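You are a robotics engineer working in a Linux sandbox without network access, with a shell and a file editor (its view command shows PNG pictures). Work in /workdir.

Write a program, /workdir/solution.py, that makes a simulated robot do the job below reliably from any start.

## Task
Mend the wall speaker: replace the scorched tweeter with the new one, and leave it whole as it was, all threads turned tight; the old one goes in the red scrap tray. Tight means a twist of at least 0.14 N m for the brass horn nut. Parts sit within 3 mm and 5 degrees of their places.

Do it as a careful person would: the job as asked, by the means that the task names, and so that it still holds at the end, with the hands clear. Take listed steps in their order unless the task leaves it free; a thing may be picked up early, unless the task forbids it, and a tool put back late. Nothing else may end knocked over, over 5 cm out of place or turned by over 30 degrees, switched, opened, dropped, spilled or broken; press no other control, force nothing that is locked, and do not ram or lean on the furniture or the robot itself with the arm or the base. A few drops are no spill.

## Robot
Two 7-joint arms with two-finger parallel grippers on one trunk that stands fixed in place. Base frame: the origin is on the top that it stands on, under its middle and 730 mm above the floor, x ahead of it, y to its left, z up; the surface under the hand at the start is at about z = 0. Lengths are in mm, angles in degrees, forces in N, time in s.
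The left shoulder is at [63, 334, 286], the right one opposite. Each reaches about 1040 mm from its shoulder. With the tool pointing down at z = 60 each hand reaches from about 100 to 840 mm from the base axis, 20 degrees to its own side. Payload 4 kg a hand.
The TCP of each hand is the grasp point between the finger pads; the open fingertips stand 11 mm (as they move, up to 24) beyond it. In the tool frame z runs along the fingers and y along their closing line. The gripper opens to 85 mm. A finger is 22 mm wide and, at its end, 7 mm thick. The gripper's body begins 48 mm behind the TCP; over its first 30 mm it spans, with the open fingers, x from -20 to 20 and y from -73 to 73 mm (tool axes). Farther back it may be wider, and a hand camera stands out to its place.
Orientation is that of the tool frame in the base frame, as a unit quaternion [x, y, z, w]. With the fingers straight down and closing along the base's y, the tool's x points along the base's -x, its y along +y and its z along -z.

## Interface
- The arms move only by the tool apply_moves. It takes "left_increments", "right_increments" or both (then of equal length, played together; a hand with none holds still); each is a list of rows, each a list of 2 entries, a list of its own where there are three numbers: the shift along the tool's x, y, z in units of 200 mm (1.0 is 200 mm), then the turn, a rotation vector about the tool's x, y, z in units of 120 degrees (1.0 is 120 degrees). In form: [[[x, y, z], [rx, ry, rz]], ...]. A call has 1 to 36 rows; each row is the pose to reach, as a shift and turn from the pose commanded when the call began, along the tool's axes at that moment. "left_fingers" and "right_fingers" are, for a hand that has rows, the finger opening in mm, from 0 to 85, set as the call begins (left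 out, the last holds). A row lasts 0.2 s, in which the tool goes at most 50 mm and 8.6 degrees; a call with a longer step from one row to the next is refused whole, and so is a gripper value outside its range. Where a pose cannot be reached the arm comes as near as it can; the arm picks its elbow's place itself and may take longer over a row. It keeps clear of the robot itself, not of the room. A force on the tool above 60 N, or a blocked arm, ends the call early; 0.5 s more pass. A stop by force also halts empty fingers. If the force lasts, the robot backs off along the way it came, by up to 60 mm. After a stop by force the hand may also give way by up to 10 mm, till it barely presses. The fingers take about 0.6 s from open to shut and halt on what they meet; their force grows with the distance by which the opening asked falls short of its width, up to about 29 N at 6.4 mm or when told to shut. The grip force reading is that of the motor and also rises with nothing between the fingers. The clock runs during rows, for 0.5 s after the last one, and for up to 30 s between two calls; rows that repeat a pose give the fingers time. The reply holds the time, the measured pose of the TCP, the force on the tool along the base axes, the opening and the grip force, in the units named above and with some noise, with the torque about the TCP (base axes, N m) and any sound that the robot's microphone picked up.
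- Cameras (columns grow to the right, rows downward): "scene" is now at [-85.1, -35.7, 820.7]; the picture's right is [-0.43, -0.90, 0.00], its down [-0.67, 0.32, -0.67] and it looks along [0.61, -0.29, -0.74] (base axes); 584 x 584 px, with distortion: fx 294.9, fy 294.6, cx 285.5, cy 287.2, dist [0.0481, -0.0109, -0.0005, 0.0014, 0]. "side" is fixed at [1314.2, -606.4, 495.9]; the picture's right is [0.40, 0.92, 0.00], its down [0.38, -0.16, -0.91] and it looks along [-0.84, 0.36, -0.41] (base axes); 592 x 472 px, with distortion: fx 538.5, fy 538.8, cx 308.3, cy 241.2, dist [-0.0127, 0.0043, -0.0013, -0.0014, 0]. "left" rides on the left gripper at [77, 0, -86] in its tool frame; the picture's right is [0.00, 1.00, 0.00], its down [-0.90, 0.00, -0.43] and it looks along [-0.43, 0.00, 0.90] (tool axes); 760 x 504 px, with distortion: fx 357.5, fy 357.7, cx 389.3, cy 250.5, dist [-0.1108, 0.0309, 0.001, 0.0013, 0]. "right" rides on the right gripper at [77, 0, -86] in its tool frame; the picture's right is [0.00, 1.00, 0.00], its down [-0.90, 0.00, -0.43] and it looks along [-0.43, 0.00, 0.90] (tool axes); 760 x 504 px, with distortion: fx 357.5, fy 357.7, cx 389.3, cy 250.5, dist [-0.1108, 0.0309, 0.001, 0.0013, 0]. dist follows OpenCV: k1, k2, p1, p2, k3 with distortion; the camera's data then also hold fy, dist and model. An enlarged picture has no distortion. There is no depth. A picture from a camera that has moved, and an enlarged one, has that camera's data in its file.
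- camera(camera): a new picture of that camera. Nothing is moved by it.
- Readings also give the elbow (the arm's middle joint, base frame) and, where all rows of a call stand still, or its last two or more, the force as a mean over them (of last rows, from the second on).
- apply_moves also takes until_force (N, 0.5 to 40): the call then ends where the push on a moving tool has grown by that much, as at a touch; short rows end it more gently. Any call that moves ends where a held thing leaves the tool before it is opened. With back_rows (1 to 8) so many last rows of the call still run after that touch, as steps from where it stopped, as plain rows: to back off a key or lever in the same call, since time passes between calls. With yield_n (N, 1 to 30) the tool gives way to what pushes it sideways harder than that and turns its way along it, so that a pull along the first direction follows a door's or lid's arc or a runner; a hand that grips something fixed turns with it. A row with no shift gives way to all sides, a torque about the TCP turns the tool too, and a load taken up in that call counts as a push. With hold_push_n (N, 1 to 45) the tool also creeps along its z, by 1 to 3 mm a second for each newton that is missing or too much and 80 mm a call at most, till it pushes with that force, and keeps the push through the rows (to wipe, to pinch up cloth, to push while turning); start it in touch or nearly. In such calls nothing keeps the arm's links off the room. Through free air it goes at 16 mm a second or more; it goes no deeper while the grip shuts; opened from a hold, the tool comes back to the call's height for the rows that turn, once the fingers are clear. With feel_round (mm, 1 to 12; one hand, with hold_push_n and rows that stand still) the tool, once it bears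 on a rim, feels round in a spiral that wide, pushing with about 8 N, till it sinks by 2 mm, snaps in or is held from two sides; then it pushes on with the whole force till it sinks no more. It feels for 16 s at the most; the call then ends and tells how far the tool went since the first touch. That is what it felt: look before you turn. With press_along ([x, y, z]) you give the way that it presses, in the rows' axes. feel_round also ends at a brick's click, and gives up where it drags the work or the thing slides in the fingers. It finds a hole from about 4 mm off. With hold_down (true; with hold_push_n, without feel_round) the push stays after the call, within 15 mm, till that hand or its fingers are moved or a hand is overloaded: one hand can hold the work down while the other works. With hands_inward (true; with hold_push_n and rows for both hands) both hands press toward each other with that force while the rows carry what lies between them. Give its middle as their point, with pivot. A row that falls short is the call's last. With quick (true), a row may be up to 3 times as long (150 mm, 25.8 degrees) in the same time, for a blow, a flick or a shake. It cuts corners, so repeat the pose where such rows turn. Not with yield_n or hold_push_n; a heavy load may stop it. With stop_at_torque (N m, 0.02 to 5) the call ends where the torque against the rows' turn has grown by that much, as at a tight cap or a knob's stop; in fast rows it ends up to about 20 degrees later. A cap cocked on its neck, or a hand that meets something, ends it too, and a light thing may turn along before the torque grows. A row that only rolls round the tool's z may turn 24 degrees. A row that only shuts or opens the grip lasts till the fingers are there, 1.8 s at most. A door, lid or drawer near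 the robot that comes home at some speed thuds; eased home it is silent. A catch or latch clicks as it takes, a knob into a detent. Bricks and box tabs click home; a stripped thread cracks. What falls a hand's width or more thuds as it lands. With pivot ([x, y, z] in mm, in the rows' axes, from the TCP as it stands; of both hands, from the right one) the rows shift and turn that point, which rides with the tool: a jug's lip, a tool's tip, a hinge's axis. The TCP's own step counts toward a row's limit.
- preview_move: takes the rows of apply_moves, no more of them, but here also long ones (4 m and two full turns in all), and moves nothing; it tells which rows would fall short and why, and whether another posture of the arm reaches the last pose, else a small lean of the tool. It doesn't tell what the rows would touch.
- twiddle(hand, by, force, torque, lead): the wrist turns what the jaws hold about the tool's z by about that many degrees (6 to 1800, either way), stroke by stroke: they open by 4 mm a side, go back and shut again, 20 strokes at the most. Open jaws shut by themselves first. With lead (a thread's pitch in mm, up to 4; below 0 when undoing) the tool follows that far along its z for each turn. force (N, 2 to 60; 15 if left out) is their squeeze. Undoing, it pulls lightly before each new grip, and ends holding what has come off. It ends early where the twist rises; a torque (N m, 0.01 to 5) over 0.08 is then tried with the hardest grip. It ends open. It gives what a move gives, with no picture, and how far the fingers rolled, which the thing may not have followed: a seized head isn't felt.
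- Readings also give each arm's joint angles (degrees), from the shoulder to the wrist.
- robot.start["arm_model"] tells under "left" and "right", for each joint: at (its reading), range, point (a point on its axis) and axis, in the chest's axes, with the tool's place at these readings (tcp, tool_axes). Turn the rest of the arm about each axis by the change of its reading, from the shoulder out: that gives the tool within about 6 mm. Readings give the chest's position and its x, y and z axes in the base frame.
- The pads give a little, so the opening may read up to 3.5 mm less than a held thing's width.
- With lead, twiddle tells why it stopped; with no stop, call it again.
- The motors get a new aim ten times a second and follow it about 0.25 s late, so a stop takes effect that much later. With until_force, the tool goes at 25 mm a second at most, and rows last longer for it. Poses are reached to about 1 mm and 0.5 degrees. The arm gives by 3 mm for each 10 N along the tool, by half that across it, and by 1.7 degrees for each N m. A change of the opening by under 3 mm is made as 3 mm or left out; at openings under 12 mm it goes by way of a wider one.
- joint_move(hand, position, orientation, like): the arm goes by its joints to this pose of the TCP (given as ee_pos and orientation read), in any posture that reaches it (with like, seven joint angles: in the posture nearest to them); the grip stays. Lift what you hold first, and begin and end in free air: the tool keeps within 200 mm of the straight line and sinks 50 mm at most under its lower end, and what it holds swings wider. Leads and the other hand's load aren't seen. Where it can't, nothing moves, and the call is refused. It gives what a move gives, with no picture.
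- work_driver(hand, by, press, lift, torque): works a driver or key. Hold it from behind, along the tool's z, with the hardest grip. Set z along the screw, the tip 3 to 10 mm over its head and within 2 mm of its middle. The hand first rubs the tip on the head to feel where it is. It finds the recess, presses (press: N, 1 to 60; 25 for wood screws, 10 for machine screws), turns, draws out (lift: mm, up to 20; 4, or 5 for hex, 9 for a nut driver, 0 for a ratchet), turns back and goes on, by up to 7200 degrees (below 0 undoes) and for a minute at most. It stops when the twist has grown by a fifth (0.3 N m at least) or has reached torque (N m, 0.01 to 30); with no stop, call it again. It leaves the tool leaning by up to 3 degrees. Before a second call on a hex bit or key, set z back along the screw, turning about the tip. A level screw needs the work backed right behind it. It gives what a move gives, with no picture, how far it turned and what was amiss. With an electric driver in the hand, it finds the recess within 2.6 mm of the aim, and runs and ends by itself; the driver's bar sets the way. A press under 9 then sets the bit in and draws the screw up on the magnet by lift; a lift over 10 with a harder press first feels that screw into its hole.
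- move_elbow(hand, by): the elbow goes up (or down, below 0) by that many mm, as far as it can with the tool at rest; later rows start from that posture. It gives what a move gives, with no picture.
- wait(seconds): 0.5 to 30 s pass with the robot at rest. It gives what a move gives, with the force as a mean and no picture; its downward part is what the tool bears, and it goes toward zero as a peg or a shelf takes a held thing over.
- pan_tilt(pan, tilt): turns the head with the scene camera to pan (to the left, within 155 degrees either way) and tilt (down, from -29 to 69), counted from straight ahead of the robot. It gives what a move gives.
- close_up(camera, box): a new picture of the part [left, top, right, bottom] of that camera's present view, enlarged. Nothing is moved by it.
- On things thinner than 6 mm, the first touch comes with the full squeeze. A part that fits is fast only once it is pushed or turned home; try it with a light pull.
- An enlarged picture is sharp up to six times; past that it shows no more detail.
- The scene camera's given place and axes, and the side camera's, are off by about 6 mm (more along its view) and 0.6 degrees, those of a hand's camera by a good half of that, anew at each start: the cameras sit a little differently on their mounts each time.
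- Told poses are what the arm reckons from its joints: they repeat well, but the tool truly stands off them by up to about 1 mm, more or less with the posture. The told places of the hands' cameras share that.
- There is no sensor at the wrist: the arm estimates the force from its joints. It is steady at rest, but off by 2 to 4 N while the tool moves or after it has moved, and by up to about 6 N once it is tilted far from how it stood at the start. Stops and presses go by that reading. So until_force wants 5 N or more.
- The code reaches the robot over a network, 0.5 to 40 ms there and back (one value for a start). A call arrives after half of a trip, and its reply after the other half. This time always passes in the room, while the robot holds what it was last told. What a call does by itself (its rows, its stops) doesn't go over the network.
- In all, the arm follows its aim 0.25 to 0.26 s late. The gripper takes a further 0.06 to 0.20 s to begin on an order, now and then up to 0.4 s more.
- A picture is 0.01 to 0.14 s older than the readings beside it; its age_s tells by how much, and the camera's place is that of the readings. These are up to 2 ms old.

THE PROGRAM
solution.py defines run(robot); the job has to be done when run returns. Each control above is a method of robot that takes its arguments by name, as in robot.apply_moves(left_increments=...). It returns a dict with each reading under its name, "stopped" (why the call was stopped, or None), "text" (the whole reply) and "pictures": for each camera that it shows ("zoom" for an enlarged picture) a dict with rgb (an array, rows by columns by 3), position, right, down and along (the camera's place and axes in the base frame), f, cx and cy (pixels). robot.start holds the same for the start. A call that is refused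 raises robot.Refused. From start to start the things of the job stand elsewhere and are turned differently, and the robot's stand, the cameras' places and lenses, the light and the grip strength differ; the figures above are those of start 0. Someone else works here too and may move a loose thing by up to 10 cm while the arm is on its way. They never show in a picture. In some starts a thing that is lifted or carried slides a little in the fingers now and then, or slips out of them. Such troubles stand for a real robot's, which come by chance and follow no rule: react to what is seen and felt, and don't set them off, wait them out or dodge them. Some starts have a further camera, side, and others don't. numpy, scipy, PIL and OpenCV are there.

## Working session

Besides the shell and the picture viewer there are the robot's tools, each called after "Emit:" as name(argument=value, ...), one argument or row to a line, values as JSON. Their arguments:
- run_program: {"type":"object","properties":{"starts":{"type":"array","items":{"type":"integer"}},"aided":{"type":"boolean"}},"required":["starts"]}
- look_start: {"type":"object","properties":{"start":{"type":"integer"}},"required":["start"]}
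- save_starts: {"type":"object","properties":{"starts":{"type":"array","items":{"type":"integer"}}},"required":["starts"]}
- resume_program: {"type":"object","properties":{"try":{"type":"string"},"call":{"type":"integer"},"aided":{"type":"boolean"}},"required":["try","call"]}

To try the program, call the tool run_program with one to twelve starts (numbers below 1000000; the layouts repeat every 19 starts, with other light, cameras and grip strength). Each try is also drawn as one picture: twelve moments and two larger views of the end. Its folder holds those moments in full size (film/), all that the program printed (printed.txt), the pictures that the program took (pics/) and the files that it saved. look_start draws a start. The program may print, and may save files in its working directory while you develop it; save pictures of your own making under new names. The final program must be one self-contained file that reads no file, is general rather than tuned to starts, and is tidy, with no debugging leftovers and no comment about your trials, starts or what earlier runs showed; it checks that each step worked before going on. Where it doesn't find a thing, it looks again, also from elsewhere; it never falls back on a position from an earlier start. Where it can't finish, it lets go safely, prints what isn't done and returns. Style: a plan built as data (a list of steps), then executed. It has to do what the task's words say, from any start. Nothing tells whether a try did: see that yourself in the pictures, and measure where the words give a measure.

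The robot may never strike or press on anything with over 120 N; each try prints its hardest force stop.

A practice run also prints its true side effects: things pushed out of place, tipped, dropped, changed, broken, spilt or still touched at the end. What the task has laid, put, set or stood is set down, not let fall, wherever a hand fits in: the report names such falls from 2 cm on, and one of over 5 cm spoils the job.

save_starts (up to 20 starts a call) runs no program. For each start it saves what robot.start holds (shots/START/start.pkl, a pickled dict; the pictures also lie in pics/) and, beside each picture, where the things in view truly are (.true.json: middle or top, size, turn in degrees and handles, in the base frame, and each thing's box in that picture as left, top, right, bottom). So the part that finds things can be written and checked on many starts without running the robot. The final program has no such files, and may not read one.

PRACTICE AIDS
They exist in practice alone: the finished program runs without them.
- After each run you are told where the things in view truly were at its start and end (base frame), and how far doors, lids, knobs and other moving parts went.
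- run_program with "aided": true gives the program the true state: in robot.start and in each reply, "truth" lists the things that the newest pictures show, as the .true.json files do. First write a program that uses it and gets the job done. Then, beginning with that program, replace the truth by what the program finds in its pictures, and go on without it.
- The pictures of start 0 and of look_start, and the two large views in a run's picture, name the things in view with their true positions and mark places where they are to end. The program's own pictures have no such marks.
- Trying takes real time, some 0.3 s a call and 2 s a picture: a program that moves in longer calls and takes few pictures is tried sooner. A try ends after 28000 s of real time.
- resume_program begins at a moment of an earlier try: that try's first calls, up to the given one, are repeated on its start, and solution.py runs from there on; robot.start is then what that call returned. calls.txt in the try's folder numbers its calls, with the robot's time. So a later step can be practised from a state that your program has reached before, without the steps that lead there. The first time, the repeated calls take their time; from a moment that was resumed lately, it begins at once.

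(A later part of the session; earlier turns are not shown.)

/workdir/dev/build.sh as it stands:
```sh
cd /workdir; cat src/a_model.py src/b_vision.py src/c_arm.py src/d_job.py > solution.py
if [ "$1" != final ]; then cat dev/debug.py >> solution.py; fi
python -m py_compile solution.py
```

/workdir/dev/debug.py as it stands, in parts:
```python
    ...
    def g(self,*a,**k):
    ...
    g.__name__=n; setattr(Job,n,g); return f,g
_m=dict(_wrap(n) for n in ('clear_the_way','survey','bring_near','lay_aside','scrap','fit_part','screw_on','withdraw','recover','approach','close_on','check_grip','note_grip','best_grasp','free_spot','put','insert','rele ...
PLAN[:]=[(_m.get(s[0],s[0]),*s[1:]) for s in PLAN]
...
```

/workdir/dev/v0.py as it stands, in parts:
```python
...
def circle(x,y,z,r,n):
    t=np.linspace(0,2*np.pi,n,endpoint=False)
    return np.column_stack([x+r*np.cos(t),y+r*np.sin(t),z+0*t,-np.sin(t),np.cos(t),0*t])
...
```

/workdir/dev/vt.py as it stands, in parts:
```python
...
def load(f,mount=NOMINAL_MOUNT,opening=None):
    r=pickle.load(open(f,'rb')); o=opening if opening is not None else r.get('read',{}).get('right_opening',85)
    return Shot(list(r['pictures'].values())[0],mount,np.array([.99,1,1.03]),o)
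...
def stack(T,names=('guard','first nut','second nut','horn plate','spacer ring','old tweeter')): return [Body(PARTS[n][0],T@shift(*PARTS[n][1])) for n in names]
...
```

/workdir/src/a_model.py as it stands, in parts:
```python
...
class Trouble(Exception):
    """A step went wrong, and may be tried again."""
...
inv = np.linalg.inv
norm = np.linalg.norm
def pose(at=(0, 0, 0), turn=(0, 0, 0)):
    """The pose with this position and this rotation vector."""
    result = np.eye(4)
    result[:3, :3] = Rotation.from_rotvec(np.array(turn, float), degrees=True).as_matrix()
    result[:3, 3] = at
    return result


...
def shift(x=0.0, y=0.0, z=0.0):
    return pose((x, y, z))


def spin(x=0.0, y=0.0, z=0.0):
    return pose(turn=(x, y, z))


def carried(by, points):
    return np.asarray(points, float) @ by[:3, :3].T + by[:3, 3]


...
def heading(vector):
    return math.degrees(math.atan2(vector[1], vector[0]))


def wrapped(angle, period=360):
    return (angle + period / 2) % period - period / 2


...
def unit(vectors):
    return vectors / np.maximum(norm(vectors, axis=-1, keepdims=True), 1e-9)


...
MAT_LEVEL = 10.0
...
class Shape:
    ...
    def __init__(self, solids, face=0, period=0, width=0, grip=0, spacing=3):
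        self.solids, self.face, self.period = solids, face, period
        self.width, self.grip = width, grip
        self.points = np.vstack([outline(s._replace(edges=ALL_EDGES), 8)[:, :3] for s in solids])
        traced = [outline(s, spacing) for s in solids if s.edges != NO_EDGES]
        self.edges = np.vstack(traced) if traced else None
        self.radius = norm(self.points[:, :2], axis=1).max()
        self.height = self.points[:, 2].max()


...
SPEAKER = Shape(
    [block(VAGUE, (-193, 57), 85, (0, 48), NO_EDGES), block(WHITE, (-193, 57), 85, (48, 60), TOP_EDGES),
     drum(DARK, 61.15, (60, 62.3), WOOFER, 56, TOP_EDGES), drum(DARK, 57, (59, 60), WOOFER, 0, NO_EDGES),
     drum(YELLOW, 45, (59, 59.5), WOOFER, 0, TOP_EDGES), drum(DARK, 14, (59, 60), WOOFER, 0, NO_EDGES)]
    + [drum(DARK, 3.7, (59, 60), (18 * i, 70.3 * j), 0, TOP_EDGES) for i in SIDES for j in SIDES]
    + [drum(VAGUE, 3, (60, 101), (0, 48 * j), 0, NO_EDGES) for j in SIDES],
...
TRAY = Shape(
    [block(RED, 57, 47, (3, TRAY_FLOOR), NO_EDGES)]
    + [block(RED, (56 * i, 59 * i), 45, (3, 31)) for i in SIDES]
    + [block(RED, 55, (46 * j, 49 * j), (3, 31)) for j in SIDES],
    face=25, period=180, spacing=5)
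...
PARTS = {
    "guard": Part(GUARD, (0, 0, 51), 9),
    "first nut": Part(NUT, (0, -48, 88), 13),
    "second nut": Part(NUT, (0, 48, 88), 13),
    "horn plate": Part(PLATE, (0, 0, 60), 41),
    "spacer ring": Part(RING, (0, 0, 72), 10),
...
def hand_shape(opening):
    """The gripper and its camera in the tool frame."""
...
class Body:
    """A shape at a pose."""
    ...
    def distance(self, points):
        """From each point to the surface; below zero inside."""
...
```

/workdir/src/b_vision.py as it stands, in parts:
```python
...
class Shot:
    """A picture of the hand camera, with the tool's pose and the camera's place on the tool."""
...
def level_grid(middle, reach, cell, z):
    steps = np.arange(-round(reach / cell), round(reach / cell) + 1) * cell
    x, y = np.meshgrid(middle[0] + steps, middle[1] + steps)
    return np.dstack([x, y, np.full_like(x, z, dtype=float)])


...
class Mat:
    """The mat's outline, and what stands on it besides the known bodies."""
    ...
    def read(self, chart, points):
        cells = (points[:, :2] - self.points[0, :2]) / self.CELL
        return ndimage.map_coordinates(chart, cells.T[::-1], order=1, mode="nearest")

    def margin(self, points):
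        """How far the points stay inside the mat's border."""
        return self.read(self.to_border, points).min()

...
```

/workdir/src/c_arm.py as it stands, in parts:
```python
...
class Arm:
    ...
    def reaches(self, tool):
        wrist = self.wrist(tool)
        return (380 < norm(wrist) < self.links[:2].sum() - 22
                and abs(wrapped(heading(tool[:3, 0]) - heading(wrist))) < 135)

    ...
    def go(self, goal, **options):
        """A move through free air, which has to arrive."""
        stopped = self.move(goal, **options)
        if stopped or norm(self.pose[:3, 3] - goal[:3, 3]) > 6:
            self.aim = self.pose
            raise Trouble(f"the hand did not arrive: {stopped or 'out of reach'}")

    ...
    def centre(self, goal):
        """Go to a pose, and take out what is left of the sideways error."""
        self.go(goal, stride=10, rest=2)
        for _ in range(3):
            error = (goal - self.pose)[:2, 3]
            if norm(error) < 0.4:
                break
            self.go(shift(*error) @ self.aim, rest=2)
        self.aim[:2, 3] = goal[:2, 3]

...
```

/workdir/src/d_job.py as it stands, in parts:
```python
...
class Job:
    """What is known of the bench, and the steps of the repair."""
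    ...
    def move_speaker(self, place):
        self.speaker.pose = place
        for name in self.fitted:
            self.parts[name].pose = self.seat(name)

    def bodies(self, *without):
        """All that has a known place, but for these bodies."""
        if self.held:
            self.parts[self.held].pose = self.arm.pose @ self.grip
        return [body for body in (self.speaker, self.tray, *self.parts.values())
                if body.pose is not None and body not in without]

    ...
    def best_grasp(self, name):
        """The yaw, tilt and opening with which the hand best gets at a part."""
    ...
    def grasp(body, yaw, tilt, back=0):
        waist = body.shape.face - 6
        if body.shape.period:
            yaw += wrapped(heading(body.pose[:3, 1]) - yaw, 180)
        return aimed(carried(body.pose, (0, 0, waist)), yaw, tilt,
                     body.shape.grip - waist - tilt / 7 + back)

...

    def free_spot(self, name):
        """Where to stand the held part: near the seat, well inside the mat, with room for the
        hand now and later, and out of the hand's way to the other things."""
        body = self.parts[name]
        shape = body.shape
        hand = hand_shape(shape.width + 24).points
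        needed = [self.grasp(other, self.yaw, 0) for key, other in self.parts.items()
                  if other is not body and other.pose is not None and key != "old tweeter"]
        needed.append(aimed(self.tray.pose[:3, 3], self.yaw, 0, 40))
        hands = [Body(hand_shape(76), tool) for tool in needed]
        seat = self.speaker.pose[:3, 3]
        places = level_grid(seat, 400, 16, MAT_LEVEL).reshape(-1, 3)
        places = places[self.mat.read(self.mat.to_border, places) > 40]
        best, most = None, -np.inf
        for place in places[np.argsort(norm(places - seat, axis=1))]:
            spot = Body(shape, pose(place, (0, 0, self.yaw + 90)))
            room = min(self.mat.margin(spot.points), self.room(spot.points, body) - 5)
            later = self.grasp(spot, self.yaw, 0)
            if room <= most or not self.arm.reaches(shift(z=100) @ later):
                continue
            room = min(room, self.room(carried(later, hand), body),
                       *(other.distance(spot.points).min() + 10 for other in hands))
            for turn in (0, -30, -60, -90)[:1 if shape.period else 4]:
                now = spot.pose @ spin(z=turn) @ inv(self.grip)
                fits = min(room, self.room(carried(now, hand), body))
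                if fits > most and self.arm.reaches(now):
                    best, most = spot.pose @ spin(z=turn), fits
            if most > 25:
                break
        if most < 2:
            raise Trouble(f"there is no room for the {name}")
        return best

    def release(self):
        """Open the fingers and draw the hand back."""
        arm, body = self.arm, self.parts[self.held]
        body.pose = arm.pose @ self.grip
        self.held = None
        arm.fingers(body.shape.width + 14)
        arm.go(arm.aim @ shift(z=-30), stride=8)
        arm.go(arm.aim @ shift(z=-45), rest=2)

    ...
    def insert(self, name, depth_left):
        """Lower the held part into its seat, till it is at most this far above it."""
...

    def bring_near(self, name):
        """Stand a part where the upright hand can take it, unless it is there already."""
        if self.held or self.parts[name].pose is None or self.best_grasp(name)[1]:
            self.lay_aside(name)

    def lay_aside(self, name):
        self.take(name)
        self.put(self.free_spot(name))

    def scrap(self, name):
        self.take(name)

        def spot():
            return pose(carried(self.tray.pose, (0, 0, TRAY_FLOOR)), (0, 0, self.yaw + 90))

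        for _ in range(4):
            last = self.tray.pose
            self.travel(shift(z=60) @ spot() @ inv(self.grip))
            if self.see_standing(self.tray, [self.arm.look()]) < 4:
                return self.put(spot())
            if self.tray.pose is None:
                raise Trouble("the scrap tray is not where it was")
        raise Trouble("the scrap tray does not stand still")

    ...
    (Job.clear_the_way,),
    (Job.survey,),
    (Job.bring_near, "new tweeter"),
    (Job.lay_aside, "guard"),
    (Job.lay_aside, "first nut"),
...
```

View /workdir/start0/pics/000_scene.png

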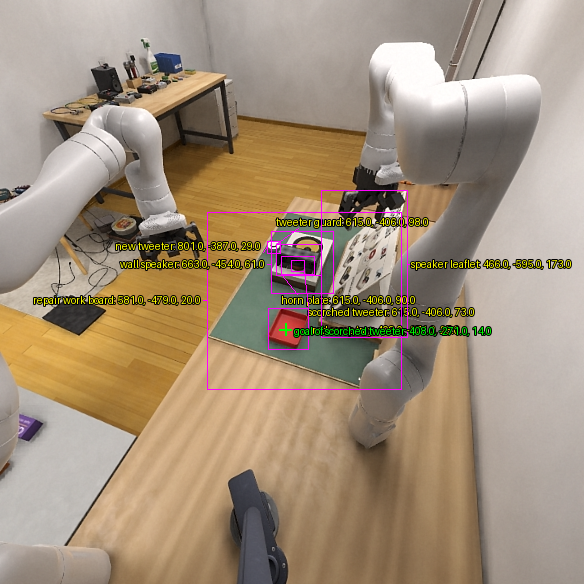

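View /workdir/runs/016_start0/film.png

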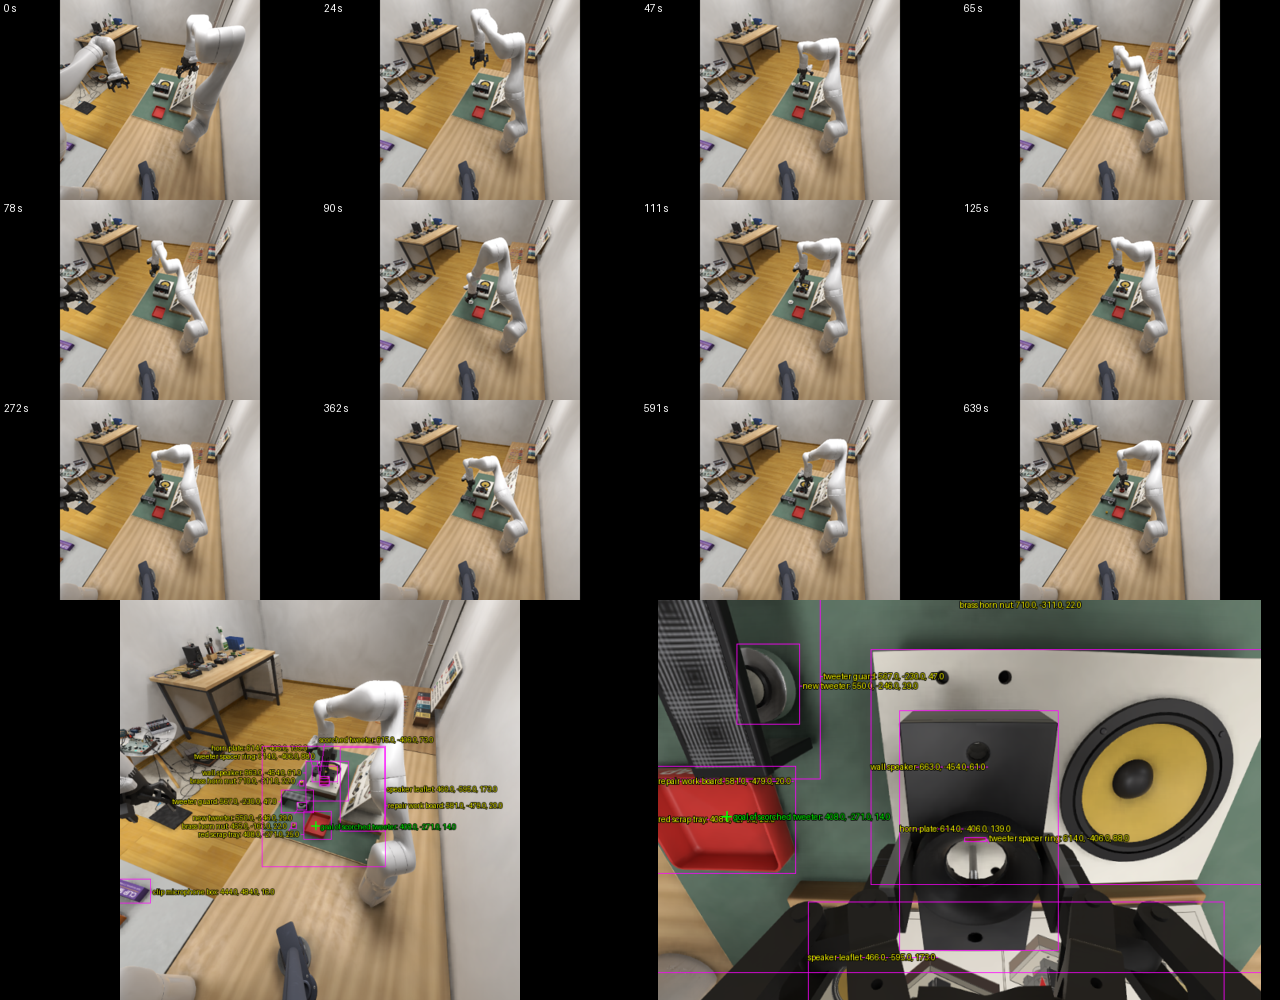

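```bash
cd /workdir && cut -c1-190 runs/016_start0/log.txt | tail -n +200 | tail -60; cat runs/016_start0/printed.txt | head; tail -5 runs/016_start0/calls.txt; ls runs/016_start0/pics | tail -8; cat shots/0/pics/*right.true.json 2>/dev/null | head -50; ls shots/0 shots/0/pics
```

```text
  c105 t611 apply r [282.7 -56.1 121.2 y-89.8 t1.7 0.7] o21.6 F [0.8, -0.1, -0.3] q3 -13 q7 13   
  c106 t613 apply r [283.6 -55.7 62.0 y-89.6 t1.7 0.7] o21.6 F [-0.7, 0.0, 0.7] q3 -11 q7 11   
> check_grip
  c107 PIC 29 zoom 2.3
      fit first nut p29 [282.9 -56.5 26.1 y0.3 t-2.0 0.0] d [ 0.04  0.22 -0.17] [ 0.19 -0.    0.  ] sup 0.89 41 free 111111
     grip [-0.16 -0.52 36.37] lean 1.8 seen [ 0.18  0.21 36.01]
  c108 t614 apply r [283.5 -55.7 55.3 y-89.6 t1.7 0.7] o21.6 F [0.0, 0.2, 0.7] q3 -10 q7 11   
  c109 t615 apply r [283.5 -56.2 47.0 y-89.6 t1.7 0.7] o21.6 F [0.7, 0.7, 1.4] q3 -10 q7 11 {'until_force': 5} STOP stopped in row 6 (right hand): the force on the tool changed by as much as
  c110 t616 apply r [283.5 -56.0 46.9 y-89.6 t1.8 0.8] o21.6 F [0.4, 0.4, 1.3] q3 -10 q7 11 {'until_force': 5} STOP stopped in row 3 (right hand): the force on the tool changed by as much as
> release
  c111 t618 apply r [283.5 -56.0 46.9 y-90.1 t1.8 0.7] o35.5 F [0.6, 0.5, 1.0] q3 -10 q7 11 {'right_fingers': 35.5}  
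  c112 t619 apply r [283.7 -54.9 77.1 y-90.1 t1.8 0.7] o35.5 F [-0.1, 0.3, -0.3] q3 -11 q7 12   
  c113 t620 apply r [284.3 -53.4 122.5 y-90.1 t1.8 0.7] o35.5 F [0.2, 0.3, -0.7] q3 -13 q7 13   
  c114 PIC 30 zoom 1.0
      fit first nut p30 [283.3 -56.9 10.0 y0.0 t0.0 0.0] d [ 0.49 -0.07  0.  ] [0. 0. 0.] sup 0.87 67 free 110001
> lay_aside horn plate
> approach horn plate
> best_grasp horn plate
      (45.05555937756861, 0, 69)
  c115 t623 apply r [-0.4 1.9 207.8 y-90.5 t0.1 -0.3] o69.6 F [1.2, 1.0, -0.2] q3 -11 q7 47 {'right_fingers': 69.0}  
  c116 PIC 31 zoom 1.0
      fit speaker p31 [-0.3 -0.2 10.0 y-0.0 t0.0 0.0] d [-0.27 -0.2  -0.  ] [ 0.    0.   -0.05] sup 1.00 274 free 110001
  c117 t625 apply r [0.2 2.4 139.5 y-90.4 t0.1 -0.2] o69.6 F [0.8, 1.1, -0.3] q3 -11 q7 46   
  c118 PIC 32 zoom 1.0
      fit speaker p32 [0.5 0.0 10.0 y0.0 t0.0 0.0] d [0.48 0.04 0.  ] [0.   0.   0.02] sup 0.96 185 free 110001
  c119 t626 apply r [-0.2 2.4 137.7 y-90.5 t0.1 -0.3] o69.6 F [0.7, 0.9, 0.0] q3 -11 q7 46   
  c120 t627 apply r [0.4 -0.1 138.0 y-90.5 t0.1 -0.2] o69.6 F [0.8, 1.1, -0.4] q3 -11 q7 46   
  c121 t628 apply r [-0.4 -0.5 137.7 y-90.5 t0.1 -0.2] o69.6 F [0.7, 0.9, -0.5] q3 -11 q7 46   
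  c122 t629 apply r [0.3 0.8 137.9 y-90.5 t0.1 -0.2] o69.6 F [0.8, 0.8, -0.5] q3 -11 q7 46   
  c123 t632 apply r [0.3 0.5 107.7 y-90.5 t0.1 -0.3] o69.6 F [1.0, 0.4, 0.3] q3 -10 q7 46 {'until_force': 6}  
  c124 PIC 33 zoom 1.0
      fit speaker p33 [-0.1 0.0 10.0 y-0.0 t0.0 0.0] d [-0.12  0.02  0.  ] [ 0.    0.   -0.01] sup 0.84 102 free 110001
> close_on horn plate
  c125 t634 apply r [0.3 0.2 108.2 y-90.5 t-0.4 -0.2] o54.0 F [0.4, 0.2, -0.3] q3 -10 q7 45 {'right_fingers': 0.0}  
> note_grip
  c126 PIC 34 zoom 1.0
      fit horn plate p34 [0.6 -0.2 70.0 y-0.2 t-0.0 0.0] d [ 0.62 -0.18  0.  ] [ 0.    0.   -0.24] sup 0.73 80 free 110001
      fit horn plate p34 [0.2 0.8 72.4 y0.4 t-0.1 2.2] d [-0.47  0.96  2.45] [2.18 0.16 0.6 ] sup 0.59 64 free 111111
      fit horn plate p34 [0.2 0.8 72.4 y0.4 t-0.1 2.2] d [-0.47 -5.68  3.06] [-12.81   0.23   0.58] sup 0.59 64 free 111111
      fit horn plate p34 [0.7 -0.2 70.5 y-0.2 t0.0 0.2] d [0.04 7.15 1.41] [15.17 -0.01  0.03] sup 0.71 77 free 111111
     grip [ 0.46 -0.08 38.22] lean 0.3 seen [ 0.43 -0.13 37.76]
  c127 t639 apply r [0.3 0.3 157.4 y-90.3 t-0.4 -0.0] o54.0 F [0.8, 1.0, -1.8] q3 -11 q7 46 {'until_force': 8}  
> free_spot horn plate
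!  free_spot Trouble('there is no room for the horn plate')
!  lay_aside Trouble('there is no room for the horn plate')
lay aside horn plate: there is no room for the horn plate
Not done: lay aside horn plate; lay aside spacer ring; scrap old tweeter; fit part new tweeter; fit part spacer ring; fit part horn plate; screw on first nut; screw on second nut; fit part guard; withdraw
123 632.2 s apply_moves
124 632.2 s camera
125 634.1 s apply_moves
126 634.1 s camera
127 639.3 s apply_moves
140_right.json
140_right.png
142_right.json
142_right.png
148_right.json
148_right.png
150_right.json
150_right.png
{"time_s": 0.0, "things": [{"name": "new tweeter", "centre": [801.0, -387.0, 29.0], "size": [52.0, 52.0, 38.0], "yaw": 81.0, "tilt": 0, "foot_top_z": [10.0, 48.0], "box": [428, 375, 460, 405]}, {"name": "tweeter spacer ring", "centre": [615.0, -406.0, 88.0], "size": [52.0, 52.0, 11.0], "yaw": 135.0, "tilt": 0, "foot_top_z": [82.0, 93.0]}, {"name": "horn plate", "centre": [615.0, -406.0, 90.0], "size": [54.0, 118.0, 39.0], "yaw": 135.0, "tilt": 0, "foot_top_z": [70.0, 109.0], "box": [427, 276, 491, 345]}, {"name": "brass horn nut", "centre": [649.0, -372.0, 110.0], "size": [22.0, 22.0, 23.0], "yaw": 135.0, "tilt": 0, "foot_top_z": [98.0, 121.0]}, {"name": "brass horn nut", "centre": [581.0, -440.0, 110.0], "size": [22.0, 22.0, 23.0], "yaw": 135.0, "tilt": 0, "foot_top_z": [98.0, 121.0]}, {"name": "tweeter guard", "centre": [615.0, -406.0, 98.0], "size": [54.0, 152.0, 73.0], "yaw": 135.0, "tilt": 0, "foot_top_z": [61.0, 134.0], "box": [391, 269, 507, 389]}, {"name": "scorched tweeter", "centre": [615.0, -406.0, 73.0], "size": [52.0, 52.0, 38.0], "yaw": 135.0, "tilt": 0, "foot_top_z": [54.0, 92.0], "box": [448, 299, 463, 311]}, {"name": "horn scrap", "top": [408.0, -271.0, 14.0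], "size": [114.0, 94.0], "yaw": 135.0}, {"name": "speaker leaflet", "centre": [466.0, -595.0, 173.0], "size": [420.0, 193.0, 265.0], "yaw": 135.0, "tilt": 0, "foot_top_z": [40.0, 305.0], "box": [4, -21, 477, 459]}, {"name": "repair work board", "centre": [581.0, -479.0, 20.0], "size": [760.0, 530.0, 40.0], "yaw": 135.0, "tilt": 0, "foot_top_z": [0.0, 40.0], "box": [202, -16, 695, 456]}, {"name": "red scrap tray", "centre": [408.0, -271.0, 25.0], "size": [120.0, 100.0, 30.0], "yaw": 135.0, "tilt": 0, "foot_top_z": [10.0, 40.0], "box": [496, 91, 622, 216]}, {"name": "wall speaker", "centre": [663.0, -454.0, 61.0], "size": [250.0, 170.0, 101.0], "yaw": 135.0, "tilt": 0, "foot_top_z": [10.0, 111.0], "box": [304, 230, 515, 412]}]}shots/0:
pics
start.pkl

shots/0/pics:
000_left.json
000_left.png
000_left.true.json
000_right.json
000_right.png
000_right.true.json
000_scene.json
000_scene.png
000_scene.true.json
000_side.json
000_side.png
000_side.true.json
```

```bash
cd /workdir && python - <<'E'
import re
p='src/a_model.py'; s=open(p).read()
s=s.replace('''        self.height = self.points[:, 2].max()
''','''
    def column(self):
        """Points that fill the space through which the shape is lowered into its place."""
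        half = abs(self.points[:, :2]).max(0)
        spans = [np.linspace(-side, side, 2 + int(side / 7)) for side in half]
        points = np.stack(np.meshgrid(*spans, np.arange(0, 91, 15)), axis=-1).reshape(-1, 3)
        points[:, :2] *= self.radius / np.maximum(norm(points[:, :2], axis=1), self.radius)[:, None]
        return points
''')
open(p,'w').write(s)

p='src/c_arm.py'; s=open(p).read()
s=s.replace('''        for _ in range(3):
            error = (goal - self.pose)[:2, 3]
            if norm(error) < 0.4:
                break
            self.go(shift(*error) @ self.aim, rest=2)
''','''        for _ in range(3):
            error = (goal - self.pose)[:2, 3]
            if norm(error) < 0.55:
                break
            self.go(shift(*(error - 0.35 * unit(error))) @ self.aim, rest=2)
''')
open(p,'w').write(s)

p='src/d_job.py'; s=open(p).read()
a=s.index('    def free_spot'); b=s.index('    def release')
s=s[:a]+'''    def free_spot(self, name):
        """Where to stand the held part: near the seat, well inside the mat, with room for the
        hand now and later, and out of the hand's way to the other things."""
        body = self.parts[name]
        shape = body.shape
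        hand, column = hand_shape(shape.width + 14).points, shape.column()
        others = [other for other in self.parts.values() if other is not body and other.pose is not None]
        hands = [Body(hand_shape(other.shape.width + 24), self.grasp(other, self.yaw, 0)) for other in others]
        seat = self.speaker.pose[:3, 3]
        places = level_grid(seat, 400, 10, MAT_LEVEL).reshape(-1, 3)
        places = places[self.mat.read(self.mat.to_border, places) > 45]
        best, most = None, 2
        for place in places[np.argsort(norm(places - seat, axis=1))]:
            spot = pose(place, (0, 0, self.yaw + 90))
            later = self.grasp(Body(shape, spot), self.yaw, 0)
            if not self.arm.reaches(shift(z=100) @ later):
                continue
            space = carried(spot, column)
            room = min(self.mat.margin(space), self.room(space, body) - 10)
            if room > most:
                room = min(room, self.room(carried(later, hand), body) - 5,
                           *(other.distance(carried(spot, shape.points)).min() for other in hands))
            for turn in (0, -30, -60, -90)[:1 if shape.period else 4]:
                now = spot @ spin(z=turn) @ inv(self.grip)
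                if room > most and self.arm.reaches(now):
                    fits = min(room, self.room(carried(now, hand), body), 15)
                    if fits > most:
                        best, most = spot @ spin(z=turn), fits
            if most >= 15:
                break
        if best is None:
            raise Trouble(f"there is no room for the {name}")
        return best

'''+s[b:]
s=s.replace('''    def bring_near(self, name):
        """Stand a part where the upright hand can take it, unless it is there already."""
        if self.held or self.parts[name].pose is None or self.best_grasp(name)[1]:
            self.lay_aside(name)

''','')
s=s.replace('''    (Job.bring_near, "new tweeter"),
''','')
s=s.replace('''            last = self.tray.pose
''','')
open(p,'w').write(s)
p='dev/debug.py'; s=open(p).read()
s=s.replace("'bring_near',","")
open(p,'w').write(s)
E
grep -n "\.height" src/*; cat runs/016_start0/pics/008_right.json | head -c 700; echo
cat > dev/park.py <<'E'
import sys,pickle,json,glob,time,numpy as np,cv2
sys.path.insert(0,'/workdir')
exec(''.join(open('/workdir/src/'+f).read() for f in ('a_model.py','b_vision.py','c_arm.py','d_job.py')))
from PIL import Image
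np.set_printoptions(suppress=True,precision=1)
class R: pass
def pic(f):
    d=json.load(open(f[:-3]+'json')); d['rgb']=np.array(Image.open(f).convert('RGB')); return d
run_='/workdir/runs/016_start0/'
fits=pickle.load(open(run_+'fits.pkl','rb'))
files=[f for f in sorted(glob.glob(run_+'pics/*.png')) if '/000_' not in f]
mount=fits[-1]['mount']; bal=fits[-1]['balance']
shots=[Shot(pic(f),mount,bal,85) for f in files[:6]]
TW={0:(-118,-145),1:(-354,-47),2:(-386,-31),3:(-245,33),4:(-284,-90),5:(-52,-144),6:(-329,-111),7:(-331,-109),8:(-295,62),9:(-333,23),10:(-317,4),11:(-271,81),12:(-250,-11),13:(-308,-92),14:(-312,-73),15:(-374,8),16:(-318,75),17:(-256,-115),18:(-334,40)}
S0=pose((614.4,-405.4,10),(0,0,135))
mat0=Mat(shots,S0[:3,3],[Body(SPEAKER,S0),Body(TRAY,S0@shift(242,50)),Body(PARTS['new tweeter'].shape,S0@shift(-118,-145))])
import copy
ims=[]
for st in map(int,sys.argv[1:]):
    r=R(); r.start=pickle.load(open(f'/workdir/shots/{st}/start.pkl','rb'))
    j=Job(r); d=np.array((35,-36,0) if st in(11,17) else (0,0,0)); S=shift(*d)@S0
    j.mat=copy.copy(mat0); j.mat.points=mat0.points+d
    j.move_speaker(S); j.tray.pose=S@shift(242,50); j.parts['new tweeter'].pose=S@shift(*TW[st])
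    out=[]
    for n in ('guard','first nut','second nut','horn plate','spacer ring','old tweeter','new tweeter'):
        b=j.parts[n]; t=time.time()
        if n=='old tweeter': j.fitted.discard(n); b.pose=j.tray.pose@shift(z=4); continue
        yaw,tilt,op=j.best_grasp(n); tool=j.grasp(b,yaw,tilt); j.fitted.discard(n)
        if not b.shape.period: b.pose=pose(b.pose[:3,3],(0,0,yaw+90))
        j.grip=inv(tool)@b.pose
        b.pose=j.free_spot(n); P=inv(S)@b.pose
        out.append('%s t%d y%d (%d,%d,%d) %.1fs'%(n[:5],tilt,wrapped(yaw-j.yaw),P[0,3],P[1,3],heading(P[:3,0]),time.time()-t))
    print(st,*out,sep=' | '); print('   again',[(int(wrapped(g[0]-j.yaw)),g[1],g[2]) for g in map(j.best_grasp,[n for n in PARTS if n!='old tweeter'])])
    im=np.zeros((600,820,3),np.uint8); px=lambda p:(carried(inv(S),p)[:,:2]*(1,-1)+(440,380)).astype(int)
    for q,ok,sg in zip(px(j.mat.points),j.mat.to_border.ravel()>0,j.mat.to_strange.ravel()<0):
        if ok: cv2.circle(im,tuple(map(int,q)),3,(90,90,160) if sg else (60,100,60),-1)
    for b in j.bodies():
        for q in px(b.points): cv2.circle(im,tuple(map(int,q)),1,(255,255,255),-1)
    ims.append(cv2.resize(im,None,fx=.6,fy=.6,interpolation=cv2.INTER_AREA))
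while len(ims)%2: ims.append(ims[0]*0)
cv2.imwrite('/workdir/pics/park.png',np.vstack([np.hstack(ims[i:i+2]) for i in range(0,min(4,len(ims)),2)]))
E
python dev/park.py 0 2 5 11
```

```text
{"position": [656.2, -356.4, 476.4], "right": [-0.0442, -0.999, 0.0044], "down": [-0.9025, 0.0418, 0.4287], "along": [-0.4284, 0.015, -0.9034], "f": 357.5, "cx": 389.3, "cy": 250.5, "fy": 357.7, "dist": [-0.1108, 0.0309, 0.001, 0.0013, 0], "model": "radial", "age_s": 0.042}Traceback (most recent call last):
  File "/workdir/dev/park.py", line 31, in <module>
    b.pose=j.free_spot(n); P=inv(S)@b.pose
           ~~~~~~~~~~~^^^
  File "<string>", line 938, in free_spot
Trouble: there is no room for the new tweeter
```

```bash
cd /workdir && python - <<'E'
s=open('dev/park.py').read()
s=s.replace("        b.pose=j.free_spot(n); P=inv(S)@b.pose\n","        try: b.pose=j.free_spot(n)\n        except Trouble as e: out.append(str(e)); continue\n        P=inv(S)@b.pose\n")
open('dev/park.py','w').write(s)
E
python dev/park.py 0 2 5 11
```

```text
0 | guard t0 y0 (127,0,0) 1.1s | first t0 y0 (0,-127,0) 0.5s | secon t0 y0 (63,-120,0) 0.7s | horn  t0 y0 (247,-91,0) 2.9s | space t0 y0 (141,-141,0) 2.6s | there is no room for the new tweeter
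   again [(0, 0, 78), (0, 0, 45.5), (0, 0, 45.5), (0, 0, 78), (0, 0, 76), (-15, 10, 76)]
2 | guard t0 y0 (127,0,0) 1.3s | first t0 y0 (0,-127,0) 0.6s | secon t0 y0 (63,-120,0) 0.7s | horn  t0 y0 (247,-91,0) 3.1s | space t0 y0 (141,-141,0) 3.0s | there is no room for the new tweeter
   again [(0, 0, 78), (0, 0, 45.5), (0, 0, 45.5), (0, 0, 78), (0, 0, 76), (-60, 40, 76)]
5 | guard t0 y0 (127,0,0) 1.4s | first t0 y0 (28,-127,0) 0.7s | secon t0 y0 (91,-120,0) 0.9s | horn  t0 y0 (247,-91,0) 3.3s | space t0 y0 (162,-134,0) 3.0s | new t t5 y0 (-49,-134,0) 2.8s
   again [(0, 0, 78), (0, 0, 45.5), (0, 0, 45.5), (0, 0, 78), (60, 0, 76), (0, 0, 76)]
11 | guard t0 y0 (127,0,0) 1.2s | first t0 y0 (0,-127,0) 0.6s | secon t0 y0 (63,-120,0) 0.7s | horn  t0 y0 (247,-91,0) 3.2s | space t0 y0 (141,-141,0) 2.9s | there is no room for the new tweeter
   again [(0, 0, 78), (0, 0, 45.5), (0, 0, 45.5), (0, 0, 78), (0, 0, 76), (-45, 20, 76)]
```

View /workdir/pics/park.png

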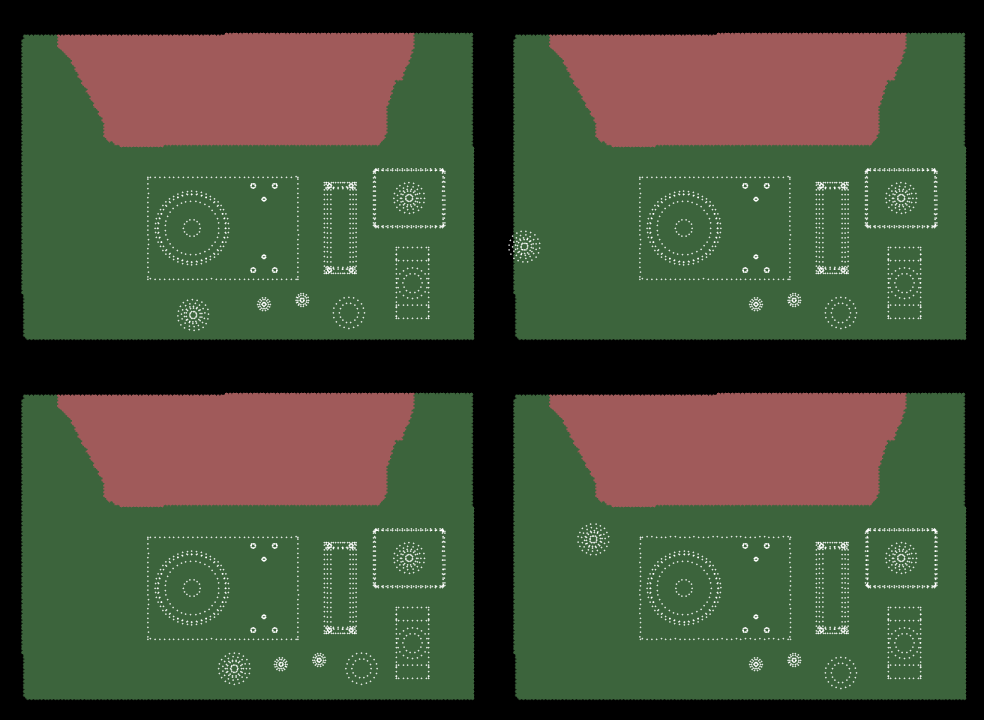

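```bash
cd /workdir && python - <<'E'
p='src/d_job.py'; s=open(p).read()
s=s.replace('''    def lay_aside(self, name):
''','''    def bring_near(self, name):
        """Stand a part where the upright hand can take it, unless it is there already."""
        if self.held or self.parts[name].pose is None or self.best_grasp(name)[1]:
            self.lay_aside(name)

    def lay_aside(self, name):
''')
s=s.replace('''    (Job.survey,),
''','''    (Job.survey,),
    (Job.bring_near, "new tweeter"),
''')
s=s.replace('''        """Where to stand the held part: near the seat, well inside the mat, with room for the
        hand now and later, and out of the hand's way to the other things."""''','''        """Where to stand the held part: close by, well inside the mat, with room for the hand
        now and later, and out of the hand's way to the other parts."""''')
s=s.replace('''        seat = self.speaker.pose[:3, 3]
        places = level_grid(seat, 400, 10, MAT_LEVEL).reshape(-1, 3)
''','''        places = level_grid(self.speaker.pose[:3, 3], 400, 10, MAT_LEVEL).reshape(-1, 3)
''')
s=s.replace("np.argsort(norm(places - seat, axis=1))","np.argsort(norm(places - body.pose[:3, 3], axis=1))")
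s=s.replace("self.mat.read(self.mat.to_border, places) > 45","self.mat.read(self.mat.to_border, places) > 35")
s=s.replace("room = min(self.mat.margin(space), self.room(space, body) - 10)","room = min(self.mat.margin(space), self.room(space, body) - 6)")
s=s.replace("self.room(carried(later, hand), body) - 5,","self.room(carried(later, hand), body) - 3,")
s=s.replace("body), 15)","body), 12)").replace("if most >= 15:","if most >= 12:")
open(p,'w').write(s)
p='src/c_arm.py'; s=open(p).read()
s=s.replace("380 < norm(wrist)","320 < norm(wrist)")
open(p,'w').write(s)
p='dev/debug.py'; s=open(p).read()
s=s.replace("'survey',","'survey','bring_near',",1) if "'bring_near'" not in s else s
open(p,'w').write(s)
s=open('dev/park.py').read()
s=s.replace("for n in ('guard','first nut','second nut','horn plate','spacer ring','old tweeter','new tweeter'):","for n in ('new tweeter','guard','first nut','second nut','horn plate','spacer ring','old tweeter'):")
open('dev/park.py','w').write(s)
E
grep -n "bring_near" dev/debug.py | cut -c1-150; python dev/park.py 0 2 5 11 1 3 4 6 8 15 16 17
```

```text
45:_m=dict(_wrap(n) for n in ('clear_the_way','survey','bring_near','lay_aside','scrap','fit_part','screw_on','withdraw','recover','approach','close_o
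0 | new t t10 y-15 (-35,-148,0) 0.2s | guard t0 y0 (120,-7,0) 1.4s | first t0 y0 (35,-120,0) 0.4s | secon t0 y0 (120,106,0) 0.8s | horn  t0 y0 (233,-77,0) 3.5s | space t0 y0 (120,-134,0) 1.7s
   again [(0, 0, 78), (0, 0, 45.5), (0, 0, 45.5), (0, 0, 78), (0, 0, 76), (0, 0, 76)]
2 | new t t40 y-60 (63,-148,-90) 2.9s | guard t0 y0 (120,-7,0) 1.4s | first t0 y0 (-7,-120,0) 0.3s | secon t0 y0 (120,106,0) 0.9s | horn  t0 y0 (233,-77,0) 3.7s | space t0 y0 (148,-148,0) 4.4s
   again [(0, 0, 78), (0, 0, 45.5), (0, 0, 45.5), (0, 0, 78), (60, 0, 76), (0, 0, 76)]
5 | new t t5 y0 (-42,-141,0) 0.2s | guard t0 y0 (120,-7,0) 1.8s | first t0 y0 (35,-120,0) 0.4s | secon t0 y0 (120,106,0) 0.8s | horn  t0 y0 (233,-77,0) 3.8s | space t0 y0 (120,-134,0) 1.7s
   again [(0, 0, 78), (0, 0, 45.5), (0, 0, 45.5), (0, 0, 78), (0, 0, 76), (0, 0, 76)]
11 | new t t20 y-45 (77,-134,-89) 4.5s | guard t0 y0 (120,-7,0) 1.1s | first t0 y0 (-7,-120,0) 0.3s | secon t0 y0 (120,106,0) 0.8s | horn  t0 y0 (233,-77,0) 3.4s | there is no room for the spacer ring
   again [(0, 0, 78), (0, 0, 45.5), (0, 0, 45.5), (0, 0, 78), (0, 0, 76), (0, 0, 76)]
1 | new t t35 y-60 (63,-148,-89) 2.3s | guard t0 y0 (120,-7,0) 1.2s | first t0 y0 (-7,-120,0) 0.4s | secon t0 y0 (120,106,0) 0.8s | horn  t0 y0 (233,-77,0) 3.3s | space t0 y0 (148,-148,0) 3.7s
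   again [(0, 0, 78), (0, 0, 45.5), (0, 0, 45.5), (0, 0, 78), (60, 0, 76), (0, 0, 76)]
3 | new t t10 y-90 (-35,-148,0) 1.5s | guard t0 y0 (120,-7,0) 1.5s | first t0 y0 (35,-120,0) 0.4s | secon t0 y0 (120,106,0) 0.8s | horn  t0 y0 (233,-77,0) 3.6s | space t0 y0 (120,-134,0) 1.7s
   again [(0, 0, 78), (0, 0, 45.5), (0, 0, 45.5), (0, 0, 78), (0, 0, 76), (0, 0, 76)]
4 | new t t25 y-60 (70,-141,-90) 2.0s | guard t0 y0 (120,-7,0) 1.3s | first t0 y0 (-7,-120,0) 0.3s | secon t0 y0 (120,106,0) 0.8s | horn  t0 y0 (233,-77,0) 3.5s | space t0 y0 (-49,-148,0) 3.9s
   again [(0, 0, 78), (-15, 0, 45.5), (0, 0, 45.5), (0, 0, 78), (-15, 5, 76), (0, 0, 76)]
6 | new t t35 y-60 (63,-148,-90) 2.0s | guard t0 y0 (120,-7,0) 1.3s | first t0 y0 (-7,-120,0) 0.3s | secon t0 y0 (120,106,0) 0.8s | horn  t0 y0 (233,-77,0) 3.4s | space t0 y0 (148,-148,0) 3.7s
   again [(0, 0, 78), (0, 0, 45.5), (0, 0, 45.5), (0, 0, 78), (60, 0, 76), (0, 0, 76)]
8 | new t t15 y-60 (-7,-148,0) 1.9s | guard t0 y0 (120,-7,0) 1.3s | first t0 y0 (63,-120,0) 0.5s | secon t0 y0 (120,106,0) 0.8s | horn  t0 y0 (233,-77,0) 3.3s | space t0 y0 (134,-148,0) 1.8s
   again [(0, 0, 78), (0, 0, 45.5), (0, 0, 45.5), (0, 0, 78), (0, 0, 76), (0, 0, 76)]
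15 | new t t35 y-60 (63,-148,-90) 2.3s | guard t0 y0 (120,-7,0) 1.2s | first t0 y0 (-7,-120,0) 0.3s | secon t0 y0 (120,106,0) 0.8s | horn  t0 y0 (233,-77,0) 3.1s | space t0 y0 (148,-148,0) 3.4s
   again [(0, 0, 78), (0, 0, 45.5), (0, 0, 45.5), (0, 0, 78), (60, 0, 76), (0, 0, 76)]
16 | new t t20 y-45 (77,-134,-90) 2.9s | guard t0 y0 (120,-7,0) 1.2s | first t0 y0 (-7,-120,0) 0.3s | secon t0 y0 (120,106,0) 0.8s | horn  t0 y0 (233,-77,0) 3.2s | space t0 y0 (-49,-148,0) 3.5s
   again [(0, 0, 78), (-15, 0, 45.5), (0, 0, 45.5), (0, 0, 78), (-15, 5, 76), (0, 0, 76)]
17 | new t t35 y-45 (63,-148,-90) 2.2s | guard t0 y0 (120,-7,0) 1.1s | first t0 y0 (-7,-120,0) 0.3s | secon t0 y0 (120,106,0) 0.7s | horn  t0 y0 (233,-77,0) 2.9s | space t0 y0 (148,-148,0) 3.3s
   again [(0, 0, 78), (0, 0, 45.5), (0, 0, 45.5), (0, 0, 78), (60, 0, 76), (0, 0, 76)]
```

View /workdir/pics/park.png

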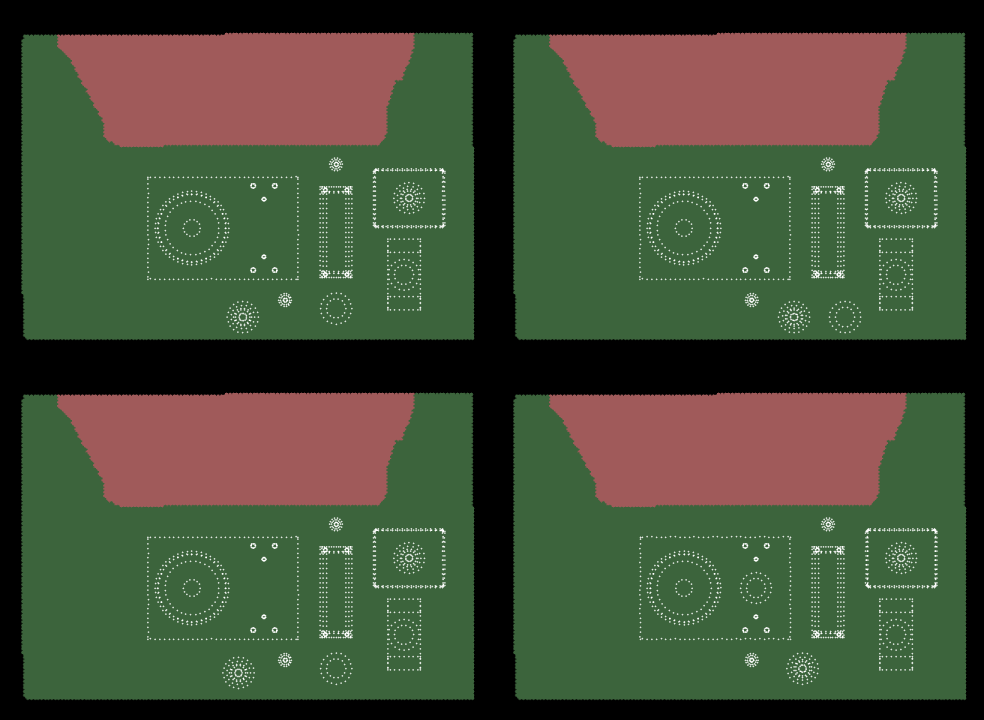

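```bash
cd /workdir && python - <<'E'
p='src/d_job.py'; s=open(p).read()
s=s.replace('''        """Where to stand the held part: close by, well inside the mat, with room for the hand
        now and later, and out of the hand's way to the other parts."""''','''        """Where to stand the held part: a big one far out and a small one close by, well inside
        the mat, with room for the hand now and later, and out of its way to the other parts."""''')
s=s.replace('''        best, most = None, 2
        for place in places[np.argsort(norm(places - body.pose[:3, 3], axis=1))]:
''','''        places = places[np.argsort(norm(places - body.pose[:3, 3], axis=1))]
        best, most = None, 2
        for place in places[::-1] if shape.radius > 50 else places:
''')
s=s.replace("room = min(self.mat.margin(space), self.room(space, body) - 6)","room = min(self.mat.margin(space), self.room(space, body)) - 6")
open(p,'w').write(s)
E
python dev/park.py 0 2 5 11 1 3 4 6 8 15 16 17
```

```text
0 | new t t10 y-15 (-14,-141,0) 0.3s | guard t0 y0 (148,-91,0) 2.8s | first t0 y0 (120,21,0) 1.1s | secon t0 y0 (120,63,0) 0.8s | horn  t0 y0 (304,-106,0) 0.2s | there is no room for the spacer ring
   again [(0, 0, 78), (0, 0, 33.5), (0, 0, 33.5), (0, 0, 78), (0, 0, 76), (0, 0, 76)]
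2 | new t t40 y-60 (70,-141,-90) 2.2s | guard t0 y0 (134,35,0) 3.3s | first t0 y0 (-7,-120,0) 0.3s | secon t0 y0 (120,-77,0) 1.3s | horn  t0 y0 (304,-106,0) 0.2s | space t0 y0 (169,-127,0) 2.0s
   again [(0, 0, 78), (0, 0, 45.5), (0, 0, 33.5), (0, 0, 78), (0, 0, 76), (0, 0, 76)]
5 | new t t5 y0 (-42,-141,0) 0.1s | guard t0 y0 (148,-91,0) 2.5s | first t0 y0 (35,-120,0) 0.3s | secon t0 y0 (120,49,0) 0.8s | horn  t0 y0 (304,-106,0) 0.2s | there is no room for the spacer ring
   again [(0, 0, 78), (0, 0, 45.5), (45, 0, 45.5), (0, 0, 78), (0, 0, 76), (0, 0, 76)]
11 | new t t20 y-45 (77,-134,-89) 4.0s | guard t0 y0 (134,35,0) 3.5s | first t0 y0 (-7,-120,0) 0.3s | secon t0 y0 (120,-77,0) 1.1s | horn  t0 y0 (304,-106,0) 0.3s | space t0 y0 (176,-120,0) 1.9s
   again [(0, 0, 78), (0, 0, 45.5), (0, 0, 33.5), (0, 0, 78), (0, 0, 76), (0, 0, 76)]
1 | new t t35 y-60 (70,-141,-89) 2.3s | guard t0 y0 (134,35,0) 3.7s | first t0 y0 (-7,-120,0) 0.3s | secon t0 y0 (120,-77,0) 1.3s | horn  t0 y0 (304,-106,0) 0.2s | space t0 y0 (169,-127,0) 2.3s
   again [(0, 0, 78), (0, 0, 45.5), (0, 0, 33.5), (0, 0, 78), (0, 0, 76), (0, 0, 76)]
3 | new t t10 y-90 (-14,-141,0) 1.7s | guard t0 y0 (148,-91,0) 2.8s | first t0 y0 (120,21,0) 1.0s | secon t0 y0 (120,63,0) 0.8s | horn  t0 y0 (304,-106,0) 0.2s | there is no room for the spacer ring
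   again [(0, 0, 78), (0, 0, 33.5), (0, 0, 33.5), (0, 0, 78), (0, 0, 76), (0, 0, 76)]
4 | new t t25 y-60 (70,-141,-90) 1.8s | guard t0 y0 (134,35,0) 3.2s | first t0 y0 (-7,-120,0) 0.3s | secon t0 y0 (120,-77,0) 1.2s | horn  t0 y0 (304,-106,0) 0.2s | space t0 y0 (169,-127,0) 2.0s
   again [(0, 0, 78), (0, 0, 45.5), (0, 0, 33.5), (0, 0, 78), (0, 0, 76), (0, 0, 76)]
6 | new t t35 y-60 (70,-141,-90) 1.7s | guard t0 y0 (134,35,0) 3.1s | first t0 y0 (-7,-120,0) 0.3s | secon t0 y0 (120,-77,0) 1.1s | horn  t0 y0 (304,-106,0) 0.2s | space t0 y0 (169,-127,0) 1.9s
   again [(0, 0, 78), (0, 0, 45.5), (0, 0, 33.5), (0, 0, 78), (0, 0, 76), (0, 0, 76)]
8 | new t t15 y-60 (77,-134,-90) 2.6s | guard t0 y0 (134,35,0) 3.2s | first t0 y0 (-7,-120,0) 0.3s | secon t0 y0 (120,-77,0) 1.2s | horn  t0 y0 (304,-106,0) 0.2s | space t0 y0 (176,-120,0) 2.0s
   again [(0, 0, 78), (0, 0, 45.5), (0, 0, 33.5), (0, 0, 78), (0, 0, 76), (0, 0, 76)]
15 | new t t35 y-60 (70,-141,-90) 2.4s | guard t0 y0 (134,35,0) 3.2s | first t0 y0 (-7,-120,0) 0.3s | secon t0 y0 (120,-77,0) 1.2s | horn  t0 y0 (304,-106,0) 0.2s | space t0 y0 (169,-127,0) 2.0s
   again [(0, 0, 78), (0, 0, 45.5), (0, 0, 33.5), (0, 0, 78), (0, 0, 76), (0, 0, 76)]
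16 | new t t20 y-45 (77,-134,-90) 2.7s | guard t0 y0 (134,35,0) 3.2s | first t0 y0 (-7,-120,0) 0.3s | secon t0 y0 (120,-77,0) 1.2s | horn  t0 y0 (304,-106,0) 0.2s | space t0 y0 (176,-120,0) 2.1s
   again [(0, 0, 78), (0, 0, 45.5), (0, 0, 33.5), (0, 0, 78), (0, 0, 76), (0, 0, 76)]
17 | new t t35 y-45 (70,-141,-90) 2.3s | guard t0 y0 (134,35,0) 3.3s | first t0 y0 (-7,-120,0) 0.3s | secon t0 y0 (120,-77,0) 1.1s | horn  t0 y0 (304,-106,0) 0.3s | space t0 y0 (169,-127,0) 1.9s
   again [(0, 0, 78), (0, 0, 45.5), (0, 0, 33.5), (0, 0, 78), (0, 0, 76), (0, 0, 76)]
```

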